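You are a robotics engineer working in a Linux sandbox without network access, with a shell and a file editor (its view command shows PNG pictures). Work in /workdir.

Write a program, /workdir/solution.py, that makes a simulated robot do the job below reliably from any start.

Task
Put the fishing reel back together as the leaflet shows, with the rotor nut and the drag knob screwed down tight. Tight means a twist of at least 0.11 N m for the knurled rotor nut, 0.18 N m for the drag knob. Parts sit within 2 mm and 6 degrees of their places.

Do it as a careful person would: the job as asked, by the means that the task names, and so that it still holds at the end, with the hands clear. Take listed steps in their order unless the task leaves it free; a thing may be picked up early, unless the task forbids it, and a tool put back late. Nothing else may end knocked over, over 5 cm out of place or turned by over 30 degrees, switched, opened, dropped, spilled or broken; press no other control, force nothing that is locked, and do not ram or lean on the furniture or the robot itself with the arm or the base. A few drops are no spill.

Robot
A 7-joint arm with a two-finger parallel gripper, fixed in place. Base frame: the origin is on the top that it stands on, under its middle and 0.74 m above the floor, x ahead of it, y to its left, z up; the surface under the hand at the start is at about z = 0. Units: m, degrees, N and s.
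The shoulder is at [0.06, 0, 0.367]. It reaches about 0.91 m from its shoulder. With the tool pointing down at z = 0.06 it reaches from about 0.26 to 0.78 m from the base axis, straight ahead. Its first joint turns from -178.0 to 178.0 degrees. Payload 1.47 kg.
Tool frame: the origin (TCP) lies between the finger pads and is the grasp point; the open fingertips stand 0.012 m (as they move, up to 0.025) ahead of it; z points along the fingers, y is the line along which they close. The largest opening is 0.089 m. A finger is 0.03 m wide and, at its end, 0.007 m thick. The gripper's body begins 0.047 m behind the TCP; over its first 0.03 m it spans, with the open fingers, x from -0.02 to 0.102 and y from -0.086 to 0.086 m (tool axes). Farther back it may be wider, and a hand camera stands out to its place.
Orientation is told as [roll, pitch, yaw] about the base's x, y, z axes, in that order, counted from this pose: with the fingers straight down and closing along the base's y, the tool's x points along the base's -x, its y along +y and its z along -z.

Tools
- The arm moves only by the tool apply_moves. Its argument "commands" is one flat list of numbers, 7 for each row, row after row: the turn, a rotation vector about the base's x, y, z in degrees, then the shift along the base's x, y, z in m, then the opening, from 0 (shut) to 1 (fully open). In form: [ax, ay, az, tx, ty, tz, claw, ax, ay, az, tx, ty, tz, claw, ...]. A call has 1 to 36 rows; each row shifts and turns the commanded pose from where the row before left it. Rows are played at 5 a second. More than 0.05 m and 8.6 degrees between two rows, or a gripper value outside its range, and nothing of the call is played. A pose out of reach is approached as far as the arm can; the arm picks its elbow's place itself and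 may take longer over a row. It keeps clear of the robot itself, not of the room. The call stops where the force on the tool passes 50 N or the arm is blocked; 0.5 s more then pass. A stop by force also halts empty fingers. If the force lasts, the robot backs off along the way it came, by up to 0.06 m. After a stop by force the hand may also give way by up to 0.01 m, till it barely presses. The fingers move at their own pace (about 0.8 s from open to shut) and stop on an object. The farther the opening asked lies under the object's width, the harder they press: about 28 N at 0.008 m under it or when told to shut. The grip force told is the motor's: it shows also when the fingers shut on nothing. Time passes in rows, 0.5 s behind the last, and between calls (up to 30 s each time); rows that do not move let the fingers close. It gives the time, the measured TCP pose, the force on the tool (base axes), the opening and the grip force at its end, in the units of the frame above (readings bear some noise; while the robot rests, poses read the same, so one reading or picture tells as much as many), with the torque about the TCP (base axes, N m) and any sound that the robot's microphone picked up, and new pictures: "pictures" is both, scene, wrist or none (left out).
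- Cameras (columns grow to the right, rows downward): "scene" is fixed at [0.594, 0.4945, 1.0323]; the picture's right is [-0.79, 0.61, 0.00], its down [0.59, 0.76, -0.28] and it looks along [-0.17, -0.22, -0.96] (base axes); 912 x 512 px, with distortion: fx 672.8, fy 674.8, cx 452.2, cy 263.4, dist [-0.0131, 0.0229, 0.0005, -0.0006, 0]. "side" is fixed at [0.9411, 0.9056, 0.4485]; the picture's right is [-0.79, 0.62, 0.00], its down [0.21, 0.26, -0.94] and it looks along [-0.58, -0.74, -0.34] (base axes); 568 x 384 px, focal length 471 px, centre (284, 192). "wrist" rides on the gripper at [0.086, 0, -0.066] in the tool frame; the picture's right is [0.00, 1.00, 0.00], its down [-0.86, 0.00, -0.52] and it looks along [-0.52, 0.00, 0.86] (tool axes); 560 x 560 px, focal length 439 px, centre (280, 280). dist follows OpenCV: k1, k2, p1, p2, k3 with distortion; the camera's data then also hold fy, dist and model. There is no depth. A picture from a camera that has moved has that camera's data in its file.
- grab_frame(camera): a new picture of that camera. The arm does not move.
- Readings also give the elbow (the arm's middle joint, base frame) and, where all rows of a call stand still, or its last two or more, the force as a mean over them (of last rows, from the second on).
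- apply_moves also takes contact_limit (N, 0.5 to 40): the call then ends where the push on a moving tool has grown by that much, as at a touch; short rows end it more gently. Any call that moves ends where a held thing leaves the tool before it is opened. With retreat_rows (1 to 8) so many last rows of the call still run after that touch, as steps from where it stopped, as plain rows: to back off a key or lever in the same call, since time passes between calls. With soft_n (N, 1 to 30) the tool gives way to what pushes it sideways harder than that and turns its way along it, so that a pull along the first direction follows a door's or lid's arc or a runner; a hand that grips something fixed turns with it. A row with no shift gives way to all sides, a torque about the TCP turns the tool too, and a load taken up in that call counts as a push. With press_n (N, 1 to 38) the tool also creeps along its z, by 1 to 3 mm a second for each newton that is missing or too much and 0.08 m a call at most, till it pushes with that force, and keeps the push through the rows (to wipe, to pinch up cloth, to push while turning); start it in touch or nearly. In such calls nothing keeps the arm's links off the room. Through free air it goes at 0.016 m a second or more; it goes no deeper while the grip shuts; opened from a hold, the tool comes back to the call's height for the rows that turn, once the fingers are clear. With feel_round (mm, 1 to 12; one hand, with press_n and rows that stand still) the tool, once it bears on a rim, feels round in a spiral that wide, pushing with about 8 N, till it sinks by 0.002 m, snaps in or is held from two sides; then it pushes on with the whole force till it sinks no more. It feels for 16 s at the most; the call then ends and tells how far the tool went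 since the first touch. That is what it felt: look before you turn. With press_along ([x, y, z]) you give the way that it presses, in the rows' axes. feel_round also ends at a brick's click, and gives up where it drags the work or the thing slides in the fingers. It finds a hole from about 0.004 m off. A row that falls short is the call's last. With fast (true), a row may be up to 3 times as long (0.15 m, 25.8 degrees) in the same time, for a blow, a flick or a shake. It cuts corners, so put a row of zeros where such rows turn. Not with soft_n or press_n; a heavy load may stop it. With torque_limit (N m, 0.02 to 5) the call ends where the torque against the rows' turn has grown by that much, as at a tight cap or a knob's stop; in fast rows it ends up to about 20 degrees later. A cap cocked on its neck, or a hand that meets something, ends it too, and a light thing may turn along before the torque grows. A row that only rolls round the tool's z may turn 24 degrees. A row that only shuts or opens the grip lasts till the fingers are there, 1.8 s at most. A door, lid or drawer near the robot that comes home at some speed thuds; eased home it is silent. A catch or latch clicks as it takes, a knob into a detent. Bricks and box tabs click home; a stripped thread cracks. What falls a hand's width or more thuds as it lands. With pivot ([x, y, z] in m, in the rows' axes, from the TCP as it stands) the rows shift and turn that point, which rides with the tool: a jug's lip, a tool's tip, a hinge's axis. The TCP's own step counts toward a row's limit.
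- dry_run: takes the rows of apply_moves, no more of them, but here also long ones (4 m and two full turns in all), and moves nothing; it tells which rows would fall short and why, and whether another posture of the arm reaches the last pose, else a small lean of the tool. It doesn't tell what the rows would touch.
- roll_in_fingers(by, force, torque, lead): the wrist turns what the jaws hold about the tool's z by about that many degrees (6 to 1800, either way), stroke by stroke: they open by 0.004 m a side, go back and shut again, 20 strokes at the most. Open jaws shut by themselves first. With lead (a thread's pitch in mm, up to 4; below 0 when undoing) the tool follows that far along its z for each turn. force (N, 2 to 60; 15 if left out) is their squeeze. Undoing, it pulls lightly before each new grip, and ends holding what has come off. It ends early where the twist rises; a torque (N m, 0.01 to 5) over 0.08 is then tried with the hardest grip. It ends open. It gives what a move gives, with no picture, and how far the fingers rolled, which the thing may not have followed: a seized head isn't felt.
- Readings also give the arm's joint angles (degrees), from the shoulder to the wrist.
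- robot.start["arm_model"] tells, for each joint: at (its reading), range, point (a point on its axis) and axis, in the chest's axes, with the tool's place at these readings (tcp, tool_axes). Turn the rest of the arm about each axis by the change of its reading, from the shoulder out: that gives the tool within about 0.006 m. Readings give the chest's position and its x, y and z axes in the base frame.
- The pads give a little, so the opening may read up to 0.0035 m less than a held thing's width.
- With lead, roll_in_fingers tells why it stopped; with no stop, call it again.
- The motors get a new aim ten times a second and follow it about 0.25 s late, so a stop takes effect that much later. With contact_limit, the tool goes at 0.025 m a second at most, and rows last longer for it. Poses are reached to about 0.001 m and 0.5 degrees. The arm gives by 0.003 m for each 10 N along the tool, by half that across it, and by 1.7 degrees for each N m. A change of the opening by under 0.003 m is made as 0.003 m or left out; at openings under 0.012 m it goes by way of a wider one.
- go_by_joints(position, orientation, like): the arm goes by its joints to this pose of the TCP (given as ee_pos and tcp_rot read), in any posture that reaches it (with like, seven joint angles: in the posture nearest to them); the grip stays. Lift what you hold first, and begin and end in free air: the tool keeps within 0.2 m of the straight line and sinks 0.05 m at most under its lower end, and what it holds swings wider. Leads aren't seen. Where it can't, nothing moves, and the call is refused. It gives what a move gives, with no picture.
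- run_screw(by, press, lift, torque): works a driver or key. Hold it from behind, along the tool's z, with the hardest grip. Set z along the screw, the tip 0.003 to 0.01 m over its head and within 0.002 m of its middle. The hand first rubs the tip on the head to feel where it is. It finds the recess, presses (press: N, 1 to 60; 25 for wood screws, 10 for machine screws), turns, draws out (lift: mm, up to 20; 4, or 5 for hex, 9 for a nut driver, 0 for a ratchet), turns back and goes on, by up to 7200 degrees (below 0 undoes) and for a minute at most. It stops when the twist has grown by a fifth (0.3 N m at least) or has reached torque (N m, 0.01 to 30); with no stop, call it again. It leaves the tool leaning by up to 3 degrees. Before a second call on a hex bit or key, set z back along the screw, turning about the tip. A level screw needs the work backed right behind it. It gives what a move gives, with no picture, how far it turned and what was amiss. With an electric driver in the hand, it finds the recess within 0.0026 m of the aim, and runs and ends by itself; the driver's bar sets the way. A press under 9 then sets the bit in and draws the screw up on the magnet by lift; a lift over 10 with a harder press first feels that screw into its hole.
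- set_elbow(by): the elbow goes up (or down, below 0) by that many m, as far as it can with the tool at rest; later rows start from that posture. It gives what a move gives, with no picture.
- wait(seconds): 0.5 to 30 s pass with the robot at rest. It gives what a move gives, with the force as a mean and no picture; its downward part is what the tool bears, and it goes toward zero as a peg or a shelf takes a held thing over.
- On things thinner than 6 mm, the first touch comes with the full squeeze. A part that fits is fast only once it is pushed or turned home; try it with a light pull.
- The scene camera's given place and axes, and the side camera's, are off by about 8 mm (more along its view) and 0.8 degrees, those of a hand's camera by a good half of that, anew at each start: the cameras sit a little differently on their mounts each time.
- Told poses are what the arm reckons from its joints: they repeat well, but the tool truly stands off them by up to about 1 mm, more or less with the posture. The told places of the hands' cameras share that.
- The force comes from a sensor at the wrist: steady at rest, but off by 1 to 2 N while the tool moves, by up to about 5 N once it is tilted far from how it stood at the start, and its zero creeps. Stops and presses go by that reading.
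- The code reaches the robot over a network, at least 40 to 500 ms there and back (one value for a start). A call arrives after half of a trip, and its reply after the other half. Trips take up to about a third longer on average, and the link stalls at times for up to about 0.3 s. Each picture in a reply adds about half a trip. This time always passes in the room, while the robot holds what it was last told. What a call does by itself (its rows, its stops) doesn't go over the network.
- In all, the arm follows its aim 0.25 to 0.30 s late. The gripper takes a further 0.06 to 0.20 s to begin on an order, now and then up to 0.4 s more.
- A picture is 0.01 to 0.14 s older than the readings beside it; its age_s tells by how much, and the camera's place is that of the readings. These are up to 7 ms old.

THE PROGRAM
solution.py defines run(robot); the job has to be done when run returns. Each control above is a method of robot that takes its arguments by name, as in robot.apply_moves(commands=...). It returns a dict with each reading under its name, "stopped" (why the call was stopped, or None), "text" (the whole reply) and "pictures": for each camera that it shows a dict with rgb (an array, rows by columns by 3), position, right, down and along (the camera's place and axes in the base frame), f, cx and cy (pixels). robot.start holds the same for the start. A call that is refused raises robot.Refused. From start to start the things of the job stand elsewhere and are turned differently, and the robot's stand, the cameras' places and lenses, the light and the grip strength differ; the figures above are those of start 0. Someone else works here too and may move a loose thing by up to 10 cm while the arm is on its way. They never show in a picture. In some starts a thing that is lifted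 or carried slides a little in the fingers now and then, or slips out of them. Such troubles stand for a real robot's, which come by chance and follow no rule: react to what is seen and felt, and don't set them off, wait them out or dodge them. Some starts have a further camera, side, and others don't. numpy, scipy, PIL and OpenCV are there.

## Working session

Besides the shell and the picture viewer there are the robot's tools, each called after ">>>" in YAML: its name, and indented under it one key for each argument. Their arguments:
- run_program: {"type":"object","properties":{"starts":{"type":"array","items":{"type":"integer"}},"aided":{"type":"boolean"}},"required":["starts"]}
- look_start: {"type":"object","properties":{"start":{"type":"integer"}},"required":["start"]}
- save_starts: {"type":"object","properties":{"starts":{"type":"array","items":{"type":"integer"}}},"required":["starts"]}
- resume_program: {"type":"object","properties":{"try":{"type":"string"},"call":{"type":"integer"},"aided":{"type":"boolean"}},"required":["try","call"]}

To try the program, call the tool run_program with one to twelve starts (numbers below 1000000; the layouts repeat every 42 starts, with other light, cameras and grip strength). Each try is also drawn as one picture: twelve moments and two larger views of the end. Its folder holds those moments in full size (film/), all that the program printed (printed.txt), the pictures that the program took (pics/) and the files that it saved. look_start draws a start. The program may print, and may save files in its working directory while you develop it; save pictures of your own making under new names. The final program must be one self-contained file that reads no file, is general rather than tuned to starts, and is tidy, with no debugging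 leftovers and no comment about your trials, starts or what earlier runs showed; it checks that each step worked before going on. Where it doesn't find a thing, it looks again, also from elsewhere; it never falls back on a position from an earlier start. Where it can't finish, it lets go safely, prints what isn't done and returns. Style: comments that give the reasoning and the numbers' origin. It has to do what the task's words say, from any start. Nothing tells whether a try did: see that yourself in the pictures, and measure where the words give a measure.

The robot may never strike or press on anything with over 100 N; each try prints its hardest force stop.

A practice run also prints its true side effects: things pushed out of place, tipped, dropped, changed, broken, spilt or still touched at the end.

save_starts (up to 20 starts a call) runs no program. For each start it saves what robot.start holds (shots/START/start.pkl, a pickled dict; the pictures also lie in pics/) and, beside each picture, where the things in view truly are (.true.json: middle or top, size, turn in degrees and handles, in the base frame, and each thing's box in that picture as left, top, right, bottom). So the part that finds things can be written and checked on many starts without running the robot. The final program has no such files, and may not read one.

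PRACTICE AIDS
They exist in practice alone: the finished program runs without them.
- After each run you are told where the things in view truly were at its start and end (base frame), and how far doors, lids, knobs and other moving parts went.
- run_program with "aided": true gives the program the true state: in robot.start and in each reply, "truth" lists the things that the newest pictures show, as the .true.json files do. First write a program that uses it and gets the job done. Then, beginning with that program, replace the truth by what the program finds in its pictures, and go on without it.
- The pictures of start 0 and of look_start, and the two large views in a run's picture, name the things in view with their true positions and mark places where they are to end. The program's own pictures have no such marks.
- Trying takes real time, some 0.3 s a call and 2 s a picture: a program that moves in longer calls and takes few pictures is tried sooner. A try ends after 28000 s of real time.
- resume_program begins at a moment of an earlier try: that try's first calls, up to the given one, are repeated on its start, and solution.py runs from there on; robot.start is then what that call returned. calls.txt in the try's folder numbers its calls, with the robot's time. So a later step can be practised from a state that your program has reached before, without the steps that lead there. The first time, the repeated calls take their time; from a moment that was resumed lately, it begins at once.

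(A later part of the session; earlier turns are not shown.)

```bash
cd /workdir && cat src/55_scout.py
```

```text
# ------------------------------------------------------------------ keeping track of the things

SURE = 0.65         # least merit of a thing seen in one picture
LIKELY = 0.55       # and of one seen from two sides


class Scout:
    """Looks at the bench and keeps places, the poses of the things on it, up to date."""

    def __init__(self, arm):
        self.arm, self.mount = arm, Pose()
        self.places = {STAND: Pose()}
        self.plan = Planner(arm, self.places)
        self.standing = [REST, SPOOL, ROTOR, KNOB, GEAR, NUT, FIBRE, STEEL]     # those taken to be loose and upright
        self.spots = []                                                         # bare places on the bench

    def look(self):
        arm = self.arm
        arm.play([arm.aim], pictures='wrist')
        view = View(arm.reading['pictures']['wrist'], self.mount, [(finger_screen(arm.width), arm.pose)])
        dev_view(self, view)  #DEV
        return view

    def make_room(self):
        """Empty fingers open or shut as the hand sets off. If they would meet something, it first backs away."""
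        arm, things = self.arm, self.plan.obstacles()
        openings = np.linspace(arm.last_opening, arm.opening, 7)
        for far, way in itertools.product(np.arange(0, 0.15, 0.02), (UP, -arm.aim.R[:, 2])):
            if min(hand_gaps(things, arm.aim.p + far * way, arm.aim.R, opening) for opening in openings) < 3 * ROOM:
                continue
            if far == 0:
                return
            if self.plan.passable(arm.aim, arm.width, things, far * way, room=0.0):
                arm.opening = openings[0]
                arm.move(arm.aim.shifted(far * way), 0.015)
                arm.opening = openings[-1]
                dev('made room', far, way)  #DEV
                return

    def go(self, goals, load=None):
        """Move through free air to the first of some poses to which there is a way. Gives that pose, or None."""
        if load is None:
            self.make_room()
        crooked = (np.abs(self.arm.joints[[2, 4]]) > (35, 70)).any()
        for goal in itertools.islice(goals, 4):
            # A part in the hand is taken high only if there is no way on from the present posture.
            path = self.plan.route(goal, load) if load or not crooked else None
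            if path is None and crooked:
                self.straighten(load)
                path, crooked = self.plan.route(goal, load), False
            if path is not None:
                self.arm.must(self.arm.play(path))
                return goal
        return None

    def peer(self, tools):
        """A picture from the first of some poses to which there is a way; None if the arm doesn't get there."""
        try:
            return self.look() if self.go(tools) else None
        except Trouble:
            self.straighten()
            return None

    def straighten(self, load=None):
        """The arm picks its elbow's place itself, and that drifts. High over the bench,
        bring it back to the posture that the plans reckon with."""
        arm = self.arm
        for _ in range(3):
            high = arm.aim.at_height(0.32)
            stopped = arm.play(self.plan.route(self.plan.easier(high), load) or arm.line(arm.aim, high, 0.03))
            if not stopped or abs(arm.joints[6]) < 170:
                break
            arm.move(arm.aim.turned(about_z(30 * np.sign(arm.joints[6])), (0, 0, 0)))      # off the last joint's end
        if abs(arm.joints[4]) > 90:
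            high = self.plan.easier(high.turned(about_z(arm.joints[6] / 3), (0, 0, 0)))
            arm.move(high)
            arm.unflip()
        arm.swing(self.plan.easier(high))
        dev('straightened', arm.pose, np.round(arm.reading['joint angles']))  #DEV

    def bearings(self):
        """Headings at which to look for the reel: where the scene camera points, then where
        it seems to show the reel, then to both sides, though not so far as to come near the wall."""
        scene, foot = View(self.arm.robot.start['pictures']['scene']), self.arm.foot
        centre = scene.on_level(scene.c, 0)
        yield heading(centre - foot)
        yield from (heading(pose.p - foot) for score, pose in search(scene, REEL, centre, 0.5, []) if score > 0.5)
        yield from (heading(centre - foot) + side for side in (-20, 20))

    def survey(self):
        """Find the reel, true the hand camera up on it, and note what else those pictures show."""
        arm, best = self.arm, 0.0
        for ahead in self.bearings():
            # Leaning by 30 degrees, the camera looks straight down on 0.6 m of the bench.
            arm.swing(tool_at(arm.foot + about_z(ahead) @ (0.45, 0, 0.4), ahead + 180, 30))
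            view = self.look()
            for score, pose in search(view, REEL, view.on_level(view.c, 0), 0.35, [], most=8):
                if score > best:
                    best, reel, wide = score, pose, view
            dev('reel', best)  #DEV
            if best > 0.7:
                break
        if best < 0.5:
            raise Stuck('the reel is not to be seen')
        views = self.calibrate(reel)
        for view in [wide] + views:
            view.remount(self.mount)
        self.places[LEAFLET] = find_leaflet([wide] + views[:3], self.places[REEL])
        self.notice(views[:3] + [wide])
        for far, side in itertools.product((0.36, 0.42, 0.48, 0.54, 0.6), range(-90, 91, 6)):
            spot = arm.foot + about_z(side) @ (far, 0, 0)
            pixels = wide.project(spot + np.c_[square_grid(0.06, 7), np.zeros(49)])
            if wide.inside(pixels).all() and wide.tint('green', pixels[None]).mean() > 0.7 and self.in_the_open(spot):
                self.spots.append(spot)
        dev('spots', len(self.spots))  #DEV

    def calibrate(self, reel):
        """The camera's told place is some 5 mm and half a degree off. Six pictures of the reel, from
        all round and from two distances, give that error and the shaft's place to about 0.2 mm."""
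        arm, views, starts = self.arm, [], []
        for near, twist in ((0, 0), (0, -120), (0, 120), (1, 100), (1, 0), (1, -100)):
            tool = tool_at(reel.p + UP * (TIP + 0.025), arm.easy_yaw(reel.p) + twist)
            if not near:
                tool = tool.shifted(reel.out((-0.02, 0, 0.07)) - tool.out(LENS + 0.28 * SIGHT))
            arm.move(tool, 0.04)
            views.append(self.look())
            pose = best_match(views[-1], REEL, reel, [], 0.015, swing=8)[1]
            pose = snap(views[-1], REEL, pose, [], 7, np.arange(-4, 4.1))[1]
            starts.append(fit(views[-1:], REEL, pose, [], (5, 5, 4, 0.5, 0.5, 3))[0])
            reel = upright(np.mean([start.p for start in starts], 0) * (1, 1, 0), starts[0].yaw)
        play = (10, 10, 0.5, 0, 0, 5)
        fits = [fit(views, REEL, reel, [], play, starts=starts, mount=self.mount)]
        for by in (0, -4, -8, 4):
            # Shifted (mm) and tipped so that the plate stays put in the pictures, the camera may fit the shaft better.
            reel, mount = fits[0][0], fits[0][2] @ Pose((0, by * MM, 0), turn([by * MM / 0.29, 0, 0]))
            for _ in range(2):
                reel, share, mount = fit(views, REEL, reel, [], play, mount=mount)
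            fits.append((reel, share, mount))
        reel, share, self.mount = max(fits, key=lambda found: found[1])
        dev('calibrated', reel, share, self.mount)  #DEV
        if share < 0.6:
            raise Trouble('the reel does not look as expected')
        self.places[REEL] = reel
        return views

    def in_the_open(self, point):
        """Whether a point is before the arm, neither under its stand or the leaflet nor at the back of the bench."""
        local, out = self.places[LEAFLET].into(point), point - self.arm.foot
        covered = np.isfinite(first_hit([(STAND, self.places[STAND])], point + UP, -UP[None])[0][0])
        return (norm(out) < 0.95 and abs(heading(out)) < 115 and not covered
                and (local[0] > -0.015 if abs(local[1]) < 0.21 else self.places[REEL].into(point)[0] > -0.25))

    def shows(self, view, model, pose):
        """Whether a thing at this pose would be well in the picture."""
        middle = pose.out(model.middle)
        points = middle + 0.6 * model.radius * CROSS
        far = np.linalg.norm(points - view.camera.p, axis=1)
        hidden = first_hit(self.plan.around(model, FIBRE, STEEL) + view.screens, view.camera.p,
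                           (points - view.camera.p) / far[:, None])[0] < far - model.radius
        return view.inside(view.project(points), 8).all() and hidden.sum() <= 1

    def guesses(self, view, model, fallen=False):
        """Where a picture may show a missing thing, best first. A washer that
        hasn't fallen is sought on the rest alone, since a grey one is much like the gear."""
        centre, around = view.on_level(view.c, 0), self.plan.around(model)
        if fallen or model not in (FIBRE, STEEL):
            found = search(view, model, centre, min(0.7, 0.9 * norm(centre - view.camera.p)), around, 6, fallen)
        else:
            found = [match(view, model, self.places[REST] @ rib, around, 0.005) for rib in RIBS if REST in self.places]
        poses = []
        for score, pose in sorted(found, key=lambda m: -m[0]):
            middle = pose.out(model.middle)
            if (score > 0.3 and gap(around, middle + 0.4 * model.radius * CROSS) > 0 and self.in_the_open(middle)
                    and all(norm(middle - other.out(model.middle)) > 0.015 for other in poses)):
                poses.append(pose)
        return poses[:3]

    def notice(self, views):
        """Measure the standing things that these pictures should show, forget those that have gone, and
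        look for all that are missing."""
        for model in self.standing:
            pose, around = self.places.get(model), self.plan.around(model)
            found = [measure(view, model, pose, around, 0.012) for view in views
                     if pose is not None and self.shows(view, model, pose)]
            if pose is not None and not found:
                continue
            if max([sure for sure, _ in found], default=0) < SURE:
                self.places.pop(model, None)
                found = [measure(view, model, guess, around, 0.005)
                         for view in views for guess in self.guesses(view, model)]
            sure, pose = max(found, key=lambda m: m[0], default=(0.0, None))
            if sure >= SURE:
                self.places[model] = pose
            dev('notice', model.name, sure, pose)  #DEV

    def doubt(self, part):
        """From now on a part may lie any way up, and one picture no longer settles where."""
        if part in self.standing:
            self.standing.remove(part)

    def examine(self, part, point):
        """Look at a point from two sides, and note how the part lies if it is there."""
        views, around = [], self.plan.around(part)
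        for _ in range(2):
            # Lines of sight 30 degrees apart fix the height about as well as the place.
            # Next to the robot's stand, the hand has room only farther up.
            tools = (tool for far in (0.21, 0.27) for tool in self.plan.lookouts(point, far)
                     if all(tool.R @ SIGHT @ view.camera.R[:, 2] < 0.87 for view in views))
            view = self.peer(tools)
            if view:
                views.append(view)
                found = search(view, part, point, 0.05, around, 2, fallen=True)
                if len(views) == 1 and (not found or found[0][0] < 0.3):
                    return
                if len(views) == 1:
                    point, guesses = found[0][1].out(part.middle), []
                guesses += [pose for _, pose in found[:4]]
        if views:
            sure, pose = max((locate(views, part, guess, around) for guess in guesses), key=lambda m: m[0])
            dev('examined', part.name, len(views), sure, pose, pose.out(part.middle) * 1000)  #DEV
            if sure >= (LIKELY if len(views) > 1 else SURE):
                self.places[part] = pose.raised(max(0.0, -pose.out(part.corners)[:, 2].min()))
                self.doubt(part)

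    def leads(self, part, near):
        """Where to look for a missing part, and from how far: near where it was last, where
        the scene camera suggests it, round the reel, and last all along the bench."""
        arm, reel = self.arm, self.places[REEL]
        yield from ((point, 0.32) for point in near)
        for turn_no in range(2):
            scene = View(arm.robot.grab_frame(camera='scene')['pictures']['scene'])
            if part in (FIBRE, STEEL) and REST not in self.places:
                yield from ((pose.p, 0.25) for pose in self.guesses(scene, REST))
            yield from ((pose.p, 0.25) for pose in self.guesses(scene, part, part not in self.standing or turn_no))
            if turn_no == 0:
                yield from ((reel.out(point), 0.32) for point in ((0, 0.1, 0), (0, -0.1, 0), (0.15, 0, 0)))
        along = [reel.out((x, y, 0)) for y in (0.3, -0.3, 0.55, -0.55) for x in (-0.1, 0.15)]
        yield from ((point, 0.36) for point in along if self.in_the_open(point))

    def hunt(self, part, near=()):
        """Find a missing part, however it lies."""
        examined = []
        for point, far in self.leads(part, near):
            dev('hunt', part.name, point * 1000, far)  #DEV
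            view = self.peer(self.plan.lookouts(point, far))
            if view is None:
                continue
            self.notice([view])
            for guess in () if part in self.places else self.guesses(view, part, fallen=True):
                middle = guess.out(part.middle)
                if part not in self.places and all(norm(middle - other) > 0.03 for other in examined):
                    examined.append(middle)
                    self.examine(part, middle)
            if part in self.places:
                return
        raise Stuck(f'the {part.name} is not to be seen')

    def height_on_shaft(self, view, part, expected, yaw):
        """Where on the shaft a picture shows a part: (merit, pose). In doubt, the expected height wins."""
        reel, around, found = self.places[REEL], self.plan.around(part), []
        turns = np.arange(-90, 90, 4) if part is KNOB else np.arange(-16, 17, 2) if part.period else (0,)
        for z in np.arange(expected, TIP + 3 * MM, 4 * MM):
            pose = upright(reel.p + UP * z, yaw)
            pose = upright(pose.p, snap(view, part, pose, around, 2, turns)[1].yaw)
            pose, share, _ = fit([view], part, pose, around, (0.3, 0.3, 1.5, 0, 0, 4 * bool(part.period)))
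            found.append((merit([view], part, pose, around, share) - 0.05 * (z > expected), pose))
        sure, pose = max(found, key=lambda m: m[0])
        dev('on shaft', part.name, np.round([m for m, _ in found[:5]], 2), evidence(view, part, pose, around), sure, pose)  #DEV
        return sure + 0.2 * evidence(view, part, pose, around), pose

    def on_shaft(self, part, expected, yaw):
        """A part's pose on the shaft, or None if it isn't there. Whatever is not as
        expected is looked at again from other sides before it is believed."""
        found = []
        tools = self.plan.lookouts(self.places[REEL].p + UP * (expected + part.corners[:, 2].max()), 0.19)
        while len(found) < 3 and (not found or self.go(itertools.islice(tools, 1, None))):
            found.append(self.height_on_shaft(self.look(), part, expected, yaw))
            if found[-1][0] >= LIKELY and abs(found[-1][1].p[2] - expected) < 2 * MM:
                return found[-1][1]
        sure, pose = max(found, key=lambda m: m[0])
        return pose if sure >= LIKELY else None

    def rotor_turn(self):
        """Look from above how far the mounted rotor is turned from its place."""
        reel, around = self.places[REEL], self.plan.around(ROTOR)
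        view = self.peer(self.plan.lookouts(reel.p + UP * TIP, 0.19)) or self.look()
        return max(range(-90, 91),
                   key=lambda by: snap(view, ROTOR, upright(self.places[ROTOR].p, reel.yaw + by), around, 1)[0])
```

```bash
cd /workdir && cat src/60_job.py
```

```text
# ------------------------------------------------------------------ the job

SQUEEZE = 0.012     # asked under a part's width; from 0.008 on the fingers press with their full force
CLEAR = 0.053       # a part carried this high passes over the tallest loose thing, the spool
STROKE = 162        # the last joint is turned this far either way; at its end, 175, the arm would swerve


class Job:
    def __init__(self, robot):
        self.arm = Arm(robot)
        self.scout = Scout(self.arm)
        self.places, self.plan = self.scout.places, self.scout.plan
        self.grasp = None       # the grasp that the hand is in, or on its way into
        self.held = None        # the pose, in the tool's frame, of the part in the hand
        self.last_seen = []     # where to begin the hunt for a part that has gone missing
        self.rest_drawn = False
        self.todo = list(SEATS)

    def holds(self):
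        return self.held is not None and self.arm.width > self.grasp.grip.width - 5 * MM

    def check_hold(self):
        if not self.holds():
            raise Trouble(f'the {self.grasp.part.name} has slipped out')

    def approach(self, part, failed):
        """Bring the hand over a grasp, looking and planning anew until the picture agrees with the plan."""
        arm, scout, looked = self.arm, self.scout, False
        for _ in range(10):
            if part not in self.places:
                arm.opening = FULL
                scout.hunt(part, self.last_seen)
            planned, grasp = self.places[part], self.plan.grasp(part, failed)
            dev('plan', part.name, planned, *([grasp.tool, GRIPS[part].index(grasp.grip), grasp.way, grasp.direct, grasp.feel] if grasp else [None]))  #DEV
            on_rest = part in (FIBRE, STEEL) and part in scout.standing
            if on_rest and not (grasp and grasp.direct) and not self.rest_drawn:
                self.draw_rest()
                continue
            if grasp is None:
                if part in scout.standing and not looked:
                    # The part, or a neighbour that seems to be in the way, may have been moved since it was seen.
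                    looked, view = True, scout.peer(self.plan.lookouts(planned.p, 0.25))
                    scout.notice([view] if view else [])
                elif part is REST or not self.drag(part, failed):
                    break
                continue
            arm.opening = grasp.opening
            if not scout.go([grasp.tool.shifted(HOVER * grasp.way)]):
                failed.append(grasp.tool)
                continue
            if arm.posture(grasp.tool)[5] < 10 and abs(arm.joints[2]) > 8:
                # Near the base the wrist goes through its straight pose, and flips there unless the elbow is right up.
                arm.swing(arm.aim)
            scout.notice([scout.look()])
            self.last_seen = [planned.p]
            if part not in self.places:
                failed.append(grasp.tool)       # if it is still there, it glares from this side
            elif norm(self.places[part].p - planned.p) < 0.02:
                if part in scout.standing:
                    grasp.follow(self.places[part])
                if self.plan.passable(grasp.tool, grasp.opening, self.plan.obstacles(), HOVER * grasp.way, 0.8 * MM):
                    return grasp
        raise Stuck(f'there is no way to take hold of the {part.name}')

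    def drag(self, part, failed):
        """Slide a part that the fingers can't get round into the open. Gives whether there was a way to try that."""
        arm = self.arm
        arm.opening = 0.0
        drags = (drag for drag in self.plan.drags(part) if not tried(drag[0], failed))
        for tool, press, way_in, shift, way_out in itertools.islice(drags, 4):
            failed.append(tool)
            dev('drag', part.name, tool, press, way_in, shift, way_out)  #DEV
            if not self.scout.go([tool.raised(POISED).shifted(way_in)]):
                continue
            self.last_seen = [self.places.pop(part).p + 0.7 * shift]
            self.scout.doubt(part)
            arm.set_jaws(0.0)
            if arm.touch(tool.raised(POISED)) and norm(arm.aim.p - tool.p) > 2 * POISED:
                arm.move(tool.raised(POISED).shifted(way_in), 0.015)
                return True
            if press:
                self.draw_along(shift)
            elif not arm.touch(tool):
                arm.move(tool.shifted(shift), 0.003, contact_limit=5)
            dev('dragged', arm.pose, arm.reading['force'], arm.reading['stopped'])  #DEV
            arm.move(arm.aim.shifted(way_out), 0.015)
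            return True
        return False

    def draw_along(self, shift):
        """Come down on what lies under the fingertips, and move by shift, pressing lightly on it."""
        arm, light = self.arm, dict(press_n=3, press_along=[0, 0, -1])
        arm.move(arm.aim.raised(-2 * POISED), 0.0016, contact_limit=2)
        arm.play([arm.aim] * 10, **light)       # so light a touch may be felt in free air
        end = arm.aim.shifted(shift)
        for _ in range(3):
            stopped = arm.play([arm.aim] * 3 + arm.line(arm.aim, end.at_height(arm.aim.p[2]), 0.003), **light)
            if not stopped or norm(arm.reading['force']) > 8:
                break

    def take_hold(self, grasp):
        """Go from over a grasp into it, and shut the fingers."""
        arm, part, grip, tool = self.arm, grasp.part, grasp.grip, grasp.tool
        self.grasp = grasp
        arm.must(arm.move(tool.shifted((HOVER - 0.01) * grasp.way)))
        stopped = arm.touch(tool.shifted(-4.5 * MM * grasp.feel * grasp.way))
        dev('down', part.name, stopped, arm.pose, tool, arm.reading['force'])  #DEV
        if stopped and norm(arm.pose.p - tool.p) > 2 * MM and not (grasp.feel and arm.pose.p[2] < tool.p[2]):
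            raise Trouble('the fingers met something on the way down')
        if stopped:
            arm.move(arm.aim.raised(0.2 * MM))
        arm.set_jaws(grip.width - SQUEEZE)
        dev('gripped', arm.width, arm.reading['gripper_force'], arm.reading['force'])  #DEV
        if abs(arm.width - grip.width) > 3 * MM:
            raise Trouble(f'the fingers missed the {part.name}')

    def draw_rest(self):
        """A washer on the far end of a rest that points at the robot can be out of reach. Slide the
        rest nearer, by well under the 5 cm that a thing may end out of place."""
        arm, grasp, self.rest_drawn = self.arm, self.approach(REST, []), True
        shift = 0.035 * about_z(heading(arm.foot - grasp.pose.p))[:, 0]
        self.take_hold(grasp)
        start = arm.aim.p
        arm.move(arm.aim.shifted(shift), 0.003, contact_limit=5)
        for thing in {REST, FIBRE, STEEL} & set(self.scout.standing) & set(self.places):
            self.places[thing] = self.places[thing].shifted(arm.aim.p - start)
        arm.set_jaws(grasp.opening)
        arm.must(arm.move(arm.aim.shifted(HOVER * grasp.way), 0.015))
        self.grasp = None
        self.scout.notice([self.scout.look()])

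    def pick(self, grasp):
        """Take hold of a part and lift it clear."""
        arm, part, grip = self.arm, grasp.part, grasp.grip
        self.take_hold(grasp)
        # The pads have pushed it to their middle and turned it square.
        between = arm.pose.into(grasp.pose.out(UP * grip.level)) * (1, 0, 1)
        self.held = Pose(between - grasp.held.R[:, 2] * grip.level, grasp.held.R)
        del self.places[part]
        body = grasp.pose.out(np.vstack([part.corners, np.zeros(3)]))
        for far in np.arange(0.015, HOVER + MM, 0.005):
            if (body + far * grasp.way)[:, 2].min() > CLEAR and gap(self.plan.around(), body + far * grasp.way) > 0.012:
                break
        arm.must(arm.move(arm.aim.shifted(far * grasp.way), 0.01))
        self.check_hold()

    def set_down(self):
        """Lay the part in the hand on a bare spot of the bench, as flat as the hand can."""
        arm, part, grip = self.arm, self.grasp.part, self.grasp.grip
        tools = self.plan.lay_down(part, grip, self.held, self.scout.spots)
        if not self.scout.go((tool.raised(CLEAR) for tool in tools), (part, self.held)):
            raise Trouble(f'there is no room to put the {part.name} down')
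        arm.touch(arm.aim.raised(-CLEAR - MM))
        dev('set down', part.name, arm.pose @ self.held, arm.pose, arm.reading['stopped'])  #DEV
        self.last_seen, self.held, self.grasp = [(arm.pose @ self.held).p], None, None
        self.scout.doubt(part)
        arm.set_jaws(grip.width + 2 * LET_GO)
        arm.set_jaws(grip.width + 0.025)
        arm.must(arm.move(arm.aim.raised(HOVER), 0.015))

    def see_in_hand(self):
        view, tool = self.scout.look(), self.arm.pose
        self.check_hold()
        seen = tool.inverse() @ in_hand(view, self.grasp.part, tool @ self.held, self.plan.around(), tool)
        dev('in hand', self.grasp.part.name, 0, '->', np.round((seen.p - self.held.p) * 1000, 1), np.round(np.degrees(rotvec_of(seen.R @ self.held.R.T)), 1))  #DEV
        self.held = seen

    def where_to_let_go(self):
        """A part may lie in the hand a little otherwise than planned; the fingers may then come down to a touch."""
        hold = self.grasp.part, self.grasp.grip, self.held
        return self.plan.release(*hold) or self.plan.release(*hold, room=0.0)

    def slide_on(self, goal):
        """Lower the part over the shaft. Gives whether it is far enough on to go the rest by itself."""
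        arm, engaged = self.arm, SEATS[self.grasp.part].engaged + 0.5 * MM
        arm.move(goal.at_height(TIP + 0.004) @ self.held.inverse(), 0.005, contact_limit=5)
        for push in (5, 10, None):
            if push:        # the shaft's chamfer draws a hole in from 1.3 mm off, but that takes some force
                arm.move(goal.raised(-0.7 * MM) @ self.held.inverse(), 0.003, contact_limit=push)
            else:           # it stands on the shaft's end or on a shoulder: feel for the hole, then ease off
                arm.play([arm.aim] * 2, press_n=8, feel_round=3, press_along=[0, 0, -1])
                dev('felt', arm.pose @ self.held, arm.reading['force'], arm.width)  #DEV
                arm.play([arm.aim] * 6, soft_n=2)
            dev('slid', self.grasp.part.name, push, arm.reading['stopped'], arm.pose @ self.held, goal, arm.reading['force'], arm.width)  #DEV
            self.check_hold()
            if (arm.pose @ self.held).p[2] < engaged:
                return True
        return False

    def put_on(self):
        """Carry the part to the shaft, slide it down as far as the fingers can go with it, and let go.
        Gives its heading there."""
        arm, part, grip = self.arm, self.grasp.part, self.grasp.grip
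        goal, high = self.where_to_let_go(), TIP + 0.006 + 2 * grip.bites[0]      # clear, however far it has slid
        if goal is None or not self.scout.go([goal.at_height(high) @ self.held.inverse()], (part, self.held)):
            raise Trouble(f'the {part.name} cannot be brought to the shaft as it is held')
        for _ in range(4):
            self.see_in_hand()
            goal = self.where_to_let_go()
            if goal is None:
                break
            goal = goal.shifted(dev_offset())  #DEV
            if self.slide_on(goal):
                self.held = None
                self.let_go(grip.width + 2 * LET_GO)
                return goal.yaw
            arm.must(arm.move(goal.at_height(high) @ self.held.inverse(), 0.01))
        raise Trouble(f'the {part.name} does not go on the shaft')

    def let_go(self, opening):
        """Open, and rise until the fingertips are over the shaft's end."""
        arm = self.arm
        arm.set_jaws(opening)
        centres = arm.aim.out(hand_balls(opening)[0])
        arm.move(arm.aim.raised(max(0.0, TIP + 0.022 - centres[:, 2].min())), 0.012)
        self.grasp = None

    def is_seated(self, part, yaw):
        """Look whether a part has come to lie on its landing. If it is on the shaft at all, its place is noted."""
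        landing, reel = SEATS[part].landing, self.places[REEL]
        self.scout.doubt(part)
        pose, self.last_seen = self.scout.on_shaft(part, landing, yaw), []
        if pose is None:
            return False
        if abs(pose.p[2] - landing) > 2 * MM or (part is ROTOR and abs(wrap(pose.yaw - reel.yaw)) > 4):
            self.places[part] = upright(reel.p + UP * max(landing, pose.p[2]), pose.yaw)
            return False
        self.places[part] = upright(reel.p + UP * landing, pose.yaw)
        return True

    def screw_down(self, part):
        """Turn a threaded part clockwise, stroke by stroke, until it takes more than the twist asked for."""
        arm, thread, shaft = self.arm, THREADS[part], self.places[REEL].p
        grip, period, lead = thread.grip, part.period or 1, thread.pitch / 360
        over = fingertip(grip.width) + grip.level - grip.bites[0]
        across, z = self.places[part].yaw, self.places[part].p[2]      # a yaw at which the pads fit it; its height
        yaw, zeros, nudges = arm.easy_yaw(shaft), [], 0

        def turn_by(degrees, step, lead=0.0, **options):
            nonlocal yaw, z
            turns = np.linspace(0, degrees, int(abs(degrees) / step) + 2)[1:]
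            stopped = arm.play([tool_at(shaft + UP * (z + over - lead * by), yaw - by) for by in turns], **options)
            done = degrees / 2 + wrap(yaw - yaw_of(arm.aim) - degrees / 2)
            yaw, z = yaw - done, z - lead * done
            dev('  turned', degrees, done, bool(stopped), z, arm.width, arm.reading['force'], arm.reading['torque'], np.round(arm.joints))  #DEV
            return stopped

        def left():
            return STROKE - arm.joints[6]

        def twist():
            return arm.reading['torque'][2] - np.mean(zeros)

        def withstands(least):
            # A thread under load creeps on for some seconds, so only a twist that lasts at rest counts.
            for _ in range(6):
                if twist() < least:
                    return False
                arm.play([arm.aim] * 7)
            return True

        arm.opening = thread.opening
        if not self.scout.go([tool_at(shaft + UP * (TIP + 0.047), yaw)]):
            raise Trouble(f'there is no way to the {part.name}')
        arm.move(tool_at(shaft + UP * (z + over), yaw), 0.005, contact_limit=4)
        for _ in range(24):
            back = STROKE + arm.joints[6]
            turn_by((yaw + back - across) % period - back, 24, fast=True)
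            zeros.append(arm.reading['torque'][2])
            arm.set_jaws(grip.width - SQUEEZE)
            dev('stroke', len(zeros), z, arm.width, arm.reading['force'], arm.reading['torque'], np.round(arm.joints))  #DEV
            if abs(arm.width - grip.width) > 3 * MM:
                across += 60
            else:
                # Quickly down to half a turn over its seat, then slowly until it bears, then in small steps.
                free = min(left(), (z - SEATS[part].home) / lead - 180)
                bears = free > 20 and turn_by(free, 20, lead, torque_limit=0.12, fast=True)
                bears = bears or (left() > 5 and turn_by(left(), 7, lead, torque_limit=0.12))
                for _ in range(int(left() / thread.nudge) if bears or twist() > 0.08 else 0):
                    turn_by(thread.nudge, 4.5, lead)
                    nudges += 1
                    if withstands(thread.firm if nudges < 50 else 1.2 * thread.tight):     # by then the pads slip
                        dev('held', part.name, twist(), z)  #DEV
                        self.places[part] = upright(shaft + UP * z, yaw)
                        return self.let_go(thread.opening)
                across = yaw
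            arm.set_jaws(thread.opening)
        raise Trouble(f'the {part.name} does not come tight')

    def recover(self, part):
        """Get the hand free and empty after a trouble. Gives whether the part has fallen on to its seat."""
        arm, grasp, shaft = self.arm, self.grasp, self.places[REEL].p
        under_hand = arm.aim @ (self.held or Pose())
        at_shaft = self.held is not None and norm((under_hand.p - shaft)[:2]) < 0.03
        if self.holds() and at_shaft:
            arm.move(arm.aim.raised(max(0.0, TIP + 0.018 - under_hand.p[2])), 0.01)
        if self.holds():
            self.set_down()
            return False
        if self.held is not None:
            self.last_seen, self.held = [under_hand.p * (1, 1, 0)], None
        elif grasp is not None:
            arm.set_jaws(max(grasp.opening, arm.width + 0.006))
        way = grasp.way if grasp is not None and norm(arm.aim.p - grasp.tool.p) < HOVER else UP
        arm.move(arm.aim.shifted(way * max(0.03, ((0.21 if at_shaft else 0.12) - arm.aim.p[2]) / way[2])), 0.015)
        arm.opening, self.grasp = FULL, None
        if grasp is not None and grasp.part is part:
            self.places.pop(part, None)
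            self.scout.doubt(part)
        return at_shaft and self.is_seated(part, under_hand.yaw)

    def fit_part(self, part):
        """Get a part on to its landing on the shaft, whatever happens to it on the way."""
        failed, self.last_seen = [], []
        for _ in range(12):
            try:
                grasp = self.approach(part, failed)
                self.pick(grasp)
                if not grasp.direct:
                    self.set_down()
                elif self.is_seated(part, self.put_on()):
                    return
            except Stuck:
                if self.held is None and part not in self.places and self.is_seated(part, self.places[REEL].yaw):
                    return
                raise
            except Trouble as trouble:
                print(f'Trying again: {trouble}.')
                dev('!!! TROUBLE', str(trouble), self.arm.pose, self.arm.width)  #DEV
                dev_text(self.arm)  #DEV
                if self.grasp is not None and self.held is None:
                    failed.append(self.grasp.tool)
                if self.recover(part):
                    return
        raise Stuck(f'the {part.name} does not come to lie on its seat')

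    def square_rotor(self):
        """Under its nut the rotor can still be turned by a brush of the hand. If it is off by
        more than the 2 or 3 degrees that the picture may err, turn it back by its arms."""
        arm, grip, reel = self.arm, GRIPS[ROTOR][0], self.places[REEL]
        height = SEATS[ROTOR].home + grip.level - grip.bites[1] + fingertip(grip.width)
        square = min((tool_at(reel.p + UP * height, reel.yaw + yaw) for yaw in grip.yaws),
                     key=lambda tool: abs(arm.twist(tool)))
        arm.opening = FULL
        for _ in range(4):
            by = self.scout.rotor_turn()
            dev('rotor turned by', by)  #DEV
            if abs(by) <= 3:
                return
            turned = square.turned(about_z(by), (0, 0, 0))
            if self.scout.go([turned.raised(0.07)]):
                if not arm.touch(turned):
                    arm.set_jaws(grip.width - SQUEEZE)
                    arm.play(arm.line(arm.aim, square, 0.01, 2))
                    dev('squared', arm.pose, arm.width, arm.reading['force'], arm.reading['torque'])  #DEV
                self.let_go(FULL)
        self.todo.append(ROTOR)
        raise Trouble('the rotor is turned out of its place')

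    def give_up(self):
        """Put down what the hand holds, where it is, and stand clear."""
        arm = self.arm
        if self.holds():
            arm.move(arm.aim.at_height(0.0), 0.005, contact_limit=3)
        arm.set_jaws(arm.width + 0.012)
        arm.move(arm.aim.at_height(max(arm.aim.p[2], 0.26)), 0.015)

    def do(self):
        arm = self.arm
        self.scout.survey()
        for part in SEATS:
            dev('=====', part.name)  #DEV
            self.fit_part(part)
            if part in THREADS:
                self.screw_down(part)
                pose = self.scout.on_shaft(part, SEATS[part].home, self.places[part].yaw)
                if pose is None or abs(pose.p[2] - SEATS[part].home) > 2 * MM:
                    raise Trouble(f'the {part.name} has stuck before it is down')
            self.todo.remove(part)
        self.square_rotor()
        arm.move(arm.aim.raised(0.05))


def run(robot):
    job = Job(robot)
    dev_begin(job)  #DEV
    try:
        job.do()
    except (Trouble, robot.Refused) as trouble:
        dev('!!! GIVE UP', str(trouble))  #DEV
        job.give_up()
        print(f'Stopped: {trouble}. Not done: {", ".join(part.name for part in job.todo)}.')
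    finally:  #DEV
        dev_end()  #DEV
```

```bash
cd /workdir && awk '$1>355 && $1<480' runs/060_start259/log.txt | cut -c1-200; echo; awk '$1>255 && $1<520' runs/060_start252/log.txt | sed 's/stopped in row \([0-9]*\):[^<]*/STOP\1 /' | cut -c1-200; grep calibrated runs/060_start252/log.txt
```

```text
 357.5 slid fibre washer 5 None <265.4 -345.5 150.5 y18.4 tilt 0.1> <265.0 -345.1 151.0 y18.3> [-0.1 0 1.9] 0.0229
 361.6 LOOK 22 <265.3 -345.2 200.8 y-236.6 lean 0.1> [-57 -1 -2 141 0 40 -3]
 361.6 on shaft fibre washer [0.63 0.45 0.45 0.35 0.25] 0.4151 0.6255 <265.0 -345.1 134.3 y18.3>
 361.6 ===== steel washer
 361.6 hunt steel washer [210 -261.5 -0.02748] 0.32
 367.4 LOOK 23 <213.5 -261.6 222.5 y-180.3 lean 20.2> [-53 -30 -18 166 17 37 -82]
 367.4 notice steel washer 0 None
 375.5 LOOK 24 <62.7 -344.7 133.4 y-152.6 lean 0.2> [-58 1 -31 155 1 24 -118]
 380.9 LOOK 25 <90.9 -383.1 121.9 y-213.1 lean 20.1> [-45 19 -34 134 -5 44 -41]
 380.9 examined steel washer 2 0.6465 <78.9 -371.9 41.1 y-134.3 tilt 66.0> [77.78 -372.7 41.66]
 380.9 plan steel washer <78.9 -371.9 41.1 y-134.3 tilt 66.0> <65.7 -379.4 60.2 y-144.6 lean 9.3> 0 [-0.1602 -0.01483 0.987] True False
 390.0 LOOK 26 <48.3 -381.3 168.8 y-144.6 lean 9.1> [-66 2 -29 145 16 37 -144]
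 396.9 down steel washer None <65.7 -378.7 59.5 y-144.5 lean 9.2> <65.7 -379.4 60.2 y-144.6 lean 9.3> [-0.3 0.2 0.7]
 398.5 gripped 0.0132 0 [-0.3 0.2 0.7]
 398.5 !!! TROUBLE the fingers missed the steel washer <65.6 -378.9 59.6 y-144.6 lean 9.1> 0.0132
 402.3 hunt steel washer [78.92 -371.9 41.05] 0.32
 409.0 LOOK 27 <79.1 -375.6 263.5 y-266.9 lean 20.2> [-83 -26 -4 160 -4 25 2]
 415.4 LOOK 28 <169.7 -525.6 144.9 y40.3 lean 20.0> [-80 25 7 119 -40 34 98]
 424.0 LOOK 29 <160.4 -518.8 144.5 y-141.2 lean 0.3> [-123 37 48 113 -38 47 -92]
 424.0 examined steel washer 2 0.6139 <149.1 -519.0 29.2 y-142.8 lean 77.7> [147.9 -519.8 28.92]
 424.0 plan steel washer <149.1 -519.0 29.2 y-142.8 lean 77.7> <163.9 -509.8 44.2 y33.9 lean 24.1> 0 [0.3588 0.1953 0.9128] True False
 432.3 by joints <160.4 -518.7 320.0 y-140.7 lean 0.0> <160.3 -518.5 320.4 y-140.6 lean 0.1> [-106 16 31 104 -10 66 -111] [-105 13 28 104 -6 65 -114] None
 434.0 by joints <160.4 -518.7 320.0 y-141.2 lean 0.0> <160.8 -518.2 320.2 y-141.3 lean 0.1> [-79 11 0 104 0 65 -118] [-78 12 -2 104 0 65 -118] None
 434.0 straightened <160.8 -518.2 320.2 y-141.3 lean 0.1> [-78 12 -2 104 0 65 -118]
 442.1 LOOK 30 <202.8 -488.4 144.6 y34.2 lean 24.2> [-38 26 -29 122 -21 35 98]
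 449.0 down steel washer None <164.3 -510.0 43.8 y33.6 lean 24.3> <163.9 -509.8 44.2 y33.9 lean 24.1> [0 -0.7 0.4]
 450.6 gripped 0.0132 0 [0 -0.6 0.3]
 450.6 !!! TROUBLE the fingers missed the steel washer <164.4 -510.0 43.9 y33.6 lean 24.3> 0.0132
 454.2 hunt steel washer [149.1 -519 29.24] 0.32
 459.3 LOOK 31 <149.8 -522.4 252.0 y-260.2 lean 20.2> [-70 6 -10 131 2 23 -2]
 459.3 notice washer rest 0.8293 <331.0 -620.1 -0.0 y-39.6>
 466.0 LOOK 32 <344.1 -620.7 134.4 y-245.3 lean 19.9> [-64 44 -2 94 3 22 -2]
 472.6 LOOK 33 <364.1 -619.0 133.7 y-125.5 lean 0.1> [-75 60 20 60 -20 63 -110]
 472.6 examined steel washer 2 0.8651 <350.8 -637.0 17.6 y-0.0> [350.8 -637 19.08]
 472.6 plan steel washer <350.8 -637.0 17.6 y-0.0> <350.8 -637.0 39.4 y60.0 lean 0.0> 0 [-0 -0 1] True False

 257.9 held rotor nut 0.2429 0.104
 262.5 LOOK 13 <487.7 184.9 200.9 y84.3 lean 0.4> [69 14 -47 128 15 43 108]
 262.5 on shaft rotor nut [0.62 0.57 0.29 0.33 0.2] 0.1866 0.6216 <488.4 184.4 104.1 y84.0>
 262.5 ===== click gear
 262.5 plan click gear <678.7 377.9 0.0 y0.0> <675.7 376.2 29.1 y-150.0 lean 8.0> 0 [-0.1205 -0.06959 0.9903] True False
 267.5 by joints <489.0 184.3 320.0 y84.2 lean 0.0> <489.1 184.4 319.6 y84.2 lean 0.4> [48 -0 -24 118 -0 62 119] [72 0 -49 118 0 62 119] None
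 270.3 by joints <489.0 184.3 320.0 y84.0 lean 0.0> <489.1 184.5 319.6 y84.3 lean 0.3> [23 -0 0 118 -0 62 119] [72 0 -49 118 0 62 119] None
 270.3 straightened <489.1 184.5 319.6 y84.3 lean 0.3> [72 0 -49 118 0 62 119]
 276.6 LOOK 14 <662.6 368.4 138.0 y-150.0 lean 8.0> [41 55 -14 69 15 50 -6]
 276.6 notice click gear 0.9071 <677.0 376.5 0.0 y0.0>
 284.5 down click gear STOP24 <673.6 374.9 30.2 y-149.9 lean 8.0> <674.0 374.8 29.1 y-150.0 lean 8.0> [0.2 0.2 0.3]
 287.2 gripped 0.0204 27.1 [0.3 -0.2 0.9]
 296.9 LOOK 15 <485.2 183.1 197.4 y-155.6 lean 8.0> [44 6 -20 136 4 30 -4]
 296.9 in hand click gear 0 -> [-1.1 -0 -0.2] [-0 0 -0]
 300.7 slid click gear 5 STOP5 <488.5 184.2 150.5 y-5.6 tilt 0.2> <489.0 184.3 116.6 y-5.6> [-0.3 -0.1 0.5] 0.0204
 302.1 slid click gear 10 STOP3 <488.7 184.4 150.6 y-5.6 tilt 0.2> <489.0 184.3 116.6 y-5.6> [-0.2 0 0.3] 0.0204
 307.0 felt <487.9 184.4 114.8 y-5.6 tilt 0.7> [-0.1 -0.3 1.1] 0.0204
 309.0 slid click gear None None <488.3 184.5 114.8 y-5.6 tilt 0.7> <489.0 184.3 116.6 y-5.6> [0.1 -0.4 0.3] 0.0204
 313.4 LOOK 16 <486.1 182.8 203.0 y-155.6 lean 8.7> [43 5 -19 136 4 30 -4]
 313.4 on shaft click gear [0.69 0.47 0.45 0.36 0.38] 0.8428 0.6862 <489.0 184.5 115.5 y-5.6>
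 313.4 ===== spool
 313.4 plan spool <141.0 260.2 -0.0 y-0.0> <141.0 260.2 40.2 y-105.0 lean 0.0> 0 [4.555e-16 -1.221e-16 1] True False
 321.9 LOOK 17 <141.6 260.2 150.1 y-105.0 lean 0.2> [70 -17 3 168 2 28 -4]
 321.9 notice spool 0.782 <138.6 260.7 -0.0 y-0.0>
 328.9 down spool None <139.5 260.4 40.5 y-105.0 lean 0.2> <138.6 260.7 40.2 y-105.0 lean 0.0> [0.2 0 0]
 330.5 gripped 0.058 28 [0.1 0.5 0.5]
 345.3 LOOK 18 <489.5 184.1 227.6 y-155.7 lean 0.1> [38 7 -15 126 2 47 -3]
 345.3 in hand spool 0 -> [-0.6 -0.2 1.5] [-0 0.1 0]
 352.9 slid spool 5 STOP17 <489.1 184.6 115.1 y-50.7> <489.0 184.3 110.1 y-50.6> [-0.4 -0.4 0.8] 0.058
 357.1 LOOK 19 <490.2 184.1 195.9 y-155.7 lean 0.1> [41 11 -18 127 5 42 -5]
 357.1 on shaft spool [0.79 0.75 0.48 0.43 0.39] 0.7443 0.7905 <489.0 184.3 101.1 y-50.6>
 357.1 ===== fibre washer
 357.1 plan fibre washer <644.5 131.9 18.0 y23.9> <644.5 131.9 39.8 y-246.1 lean 0.0> 0 [-0 -0 1] True False
 363.8 LOOK 20 <644.9 132.0 149.9 y-246.2 lean 0.1> [37 41 -30 94 25 51 64]
 363.8 notice washer rest 0.7473 <668.2 142.9 -0.0 y24.3>
 363.8 notice fibre washer 0.7988 <644.3 131.8 18.0 y23.9>
 363.8 notice steel washer 0.5914 <692.0 153.7 18.0 y24.3>
 371.3 down fibre washer None <645.1 132.2 39.7 y-246.1 lean 0.0> <644.3 131.8 39.8 y-246.1 lean 0.0> [0.4 0 0]
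 373.0 gripped 0.0248 28.2 [0.2 -0.2 0.5]
 381.2 LOOK 21 <489.9 183.8 190.6 y-155.7 lean 0.1> [37 11 -14 128 4 41 -4]
 381.2 in hand fibre washer 0 -> [-0.1 -0.1 -1.4] [0 0.3 0]
 385.0 slid fibre washer 5 None <489.8 184.5 153.7 y114.3 tilt 0.4> <489.0 184.3 152.6 y114.4> [-0.7 -0.8 3.9] 0.0248
 386.1 slid fibre washer 10 None <489.9 184.6 153.7 y114.3 tilt 0.5> <489.0 184.3 152.6 y114.4> [-0.4 -0.6 3.7] 0.0248
 393.6 felt <487.8 183.0 154.0 y114.7 tilt 1.1> [0.3 -0.4 0.4] 0.0248
 395.7 slid fibre washer None None <488.0 182.6 154.3 y114.7 tilt 1.1> <489.0 184.3 152.6 y114.4> [0.2 0 0.3] 0.0248
 398.1 LOOK 22 <489.1 184.3 189.3 y-155.3 lean 0.2> [36 12 -13 128 4 41 -4]
 398.1 in hand fibre washer 0 -> [0.1 0.1 0.3] [0 4.3 -0]
 401.9 slid fibre washer 5 None <490.4 185.1 153.8 y114.4 tilt 0.4> <489.0 184.3 152.1 y114.4> [1.2 0.7 4.4] 0.0248
 402.9 slid fibre washer 10 None <490.3 185.1 153.8 y114.4 tilt 0.4> <489.0 184.3 152.1 y114.4> [1.2 0.7 4.4] 0.0248
 420.0 felt <492.9 186.1 153.9 y114.7 tilt 0.3> [-0.7 0.8 6.6] 0.0248
 422.1 slid fibre washer None None <493.0 186.0 153.9 y114.7 tilt 0.3> <489.0 184.3 152.1 y114.4> [-0.5 0.5 6.5] 0.0248
 423.4 !!! TROUBLE the arm fell short <488.8 182.3 185.7 y-155.8 lean 5.0> 0.0248
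 433.1 set down fibre washer <580.6 300.4 7.7 y119.8 tilt 4.8> <580.5 300.3 28.2 y-150.2 lean 0.2> STOP15 
 438.7 hunt fibre washer [580.6 300.4 7.67] 0.32
 442.5 LOOK 23 <583.8 302.6 230.0 y-150.2 lean 20.0> [36 21 -6 114 5 25 -3]
 442.5 notice steel washer 0.8315 <693.1 152.5 18.0 y24.3>
 447.7 LOOK 24 <566.7 291.5 120.9 y-150.2 lean 20.1> [34 31 -3 120 6 8 -5]
 454.5 LOOK 25 <561.3 311.4 115.2 y-30.3 lean 0.2> [13 41 22 98 -20 44 -105]
 454.5 examined fibre washer 2 0.8902 <580.8 299.5 0.1 y0.0> [580.8 299.5 1.578]
 454.5 plan fibre washer <580.8 299.5 0.1 y0.0> <580.8 299.5 27.1 y-150.0 lean 0.0> 0 [-0 -0 1] True True
 464.3 LOOK 26 <580.8 299.6 136.8 y-150.1 lean 0.2> [30 38 -0 95 1 46 -0]
 464.3 notice drag knob 0.8729 <374.2 202.4 -0.0 y-140.4>
 471.4 down fibre washer STOP23 <581.0 300.0 27.6 y-150.1 lean 0.2> <580.8 299.5 27.1 y-150.0 lean 0.0> [0.4 -0.1 0.3]
 474.1 gripped 0.0248 27.6 [0.8 -0.1 1.4]
 482.2 LOOK 27 <489.8 185.1 197.4 y-155.5 lean 0.1> [28 10 -4 128 1 42 -2]
 482.2 in hand fibre washer 0 -> [-0.9 0.3 -0.2] [-0 -0 0]
 486.3 slid fibre washer 5 STOP4 <489.2 184.5 152.3 y-5.5 tilt 0.1> <489.0 184.3 144.6 y-5.6> [0.2 -0.4 0.2] 0.0248
 490.5 LOOK 28 <490.3 185.5 201.2 y-155.5 lean 0.1> [28 10 -4 127 1 43 -2]
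 490.5 on shaft fibre washer [0.66 0.43 0.48 0.36 0.33] 0.3494 0.6561 <488.8 184.5 135.2 y-5.6>
 490.5 ===== steel washer
 490.5 plan steel washer <693.1 152.5 18.0 y24.3> <693.1 152.5 39.8 y-245.7 lean 0.0> 0 [-0 -0 1] True False
 496.4 LOOK 29 <693.2 153.0 149.3 y-245.7 lean 0.1> [26 48 -18 78 16 56 71]
 496.4 notice washer rest 0.8076 <668.1 142.3 0.0 y24.0>
 496.4 notice steel washer 0.7276 <691.7 153.0 18.0 y24.3>
 503.6 down steel washer None <692.3 153.8 39.4 y-245.6 lean 0.1> <691.7 153.0 39.8 y-245.7 lean 0.0> [0.3 -0.3 -0.1]
 505.3 gripped 0.0248 27.4 [0.6 -0.2 0.3]
 514.0 LOOK 30 <489.1 184.2 191.0 y-155.7 lean 0.2> [24 11 -0 128 0 41 -1]
 514.0 in hand steel washer 0 -> [-0.7 0 -0.2] [-0 -0 -0]
 518.0 slid steel washer 5 STOP3 <489.0 184.8 152.6 y114.3 tilt 0.2> <489.0 184.3 151.1 y114.4> [0.4 -0.3 0.2] 0.0248
  35.5 calibrated <489.0 184.3 0.1 y99.4> 0.8141 <-2.3 -6.1 -2.4 y0.4 tilt 0.2>
```

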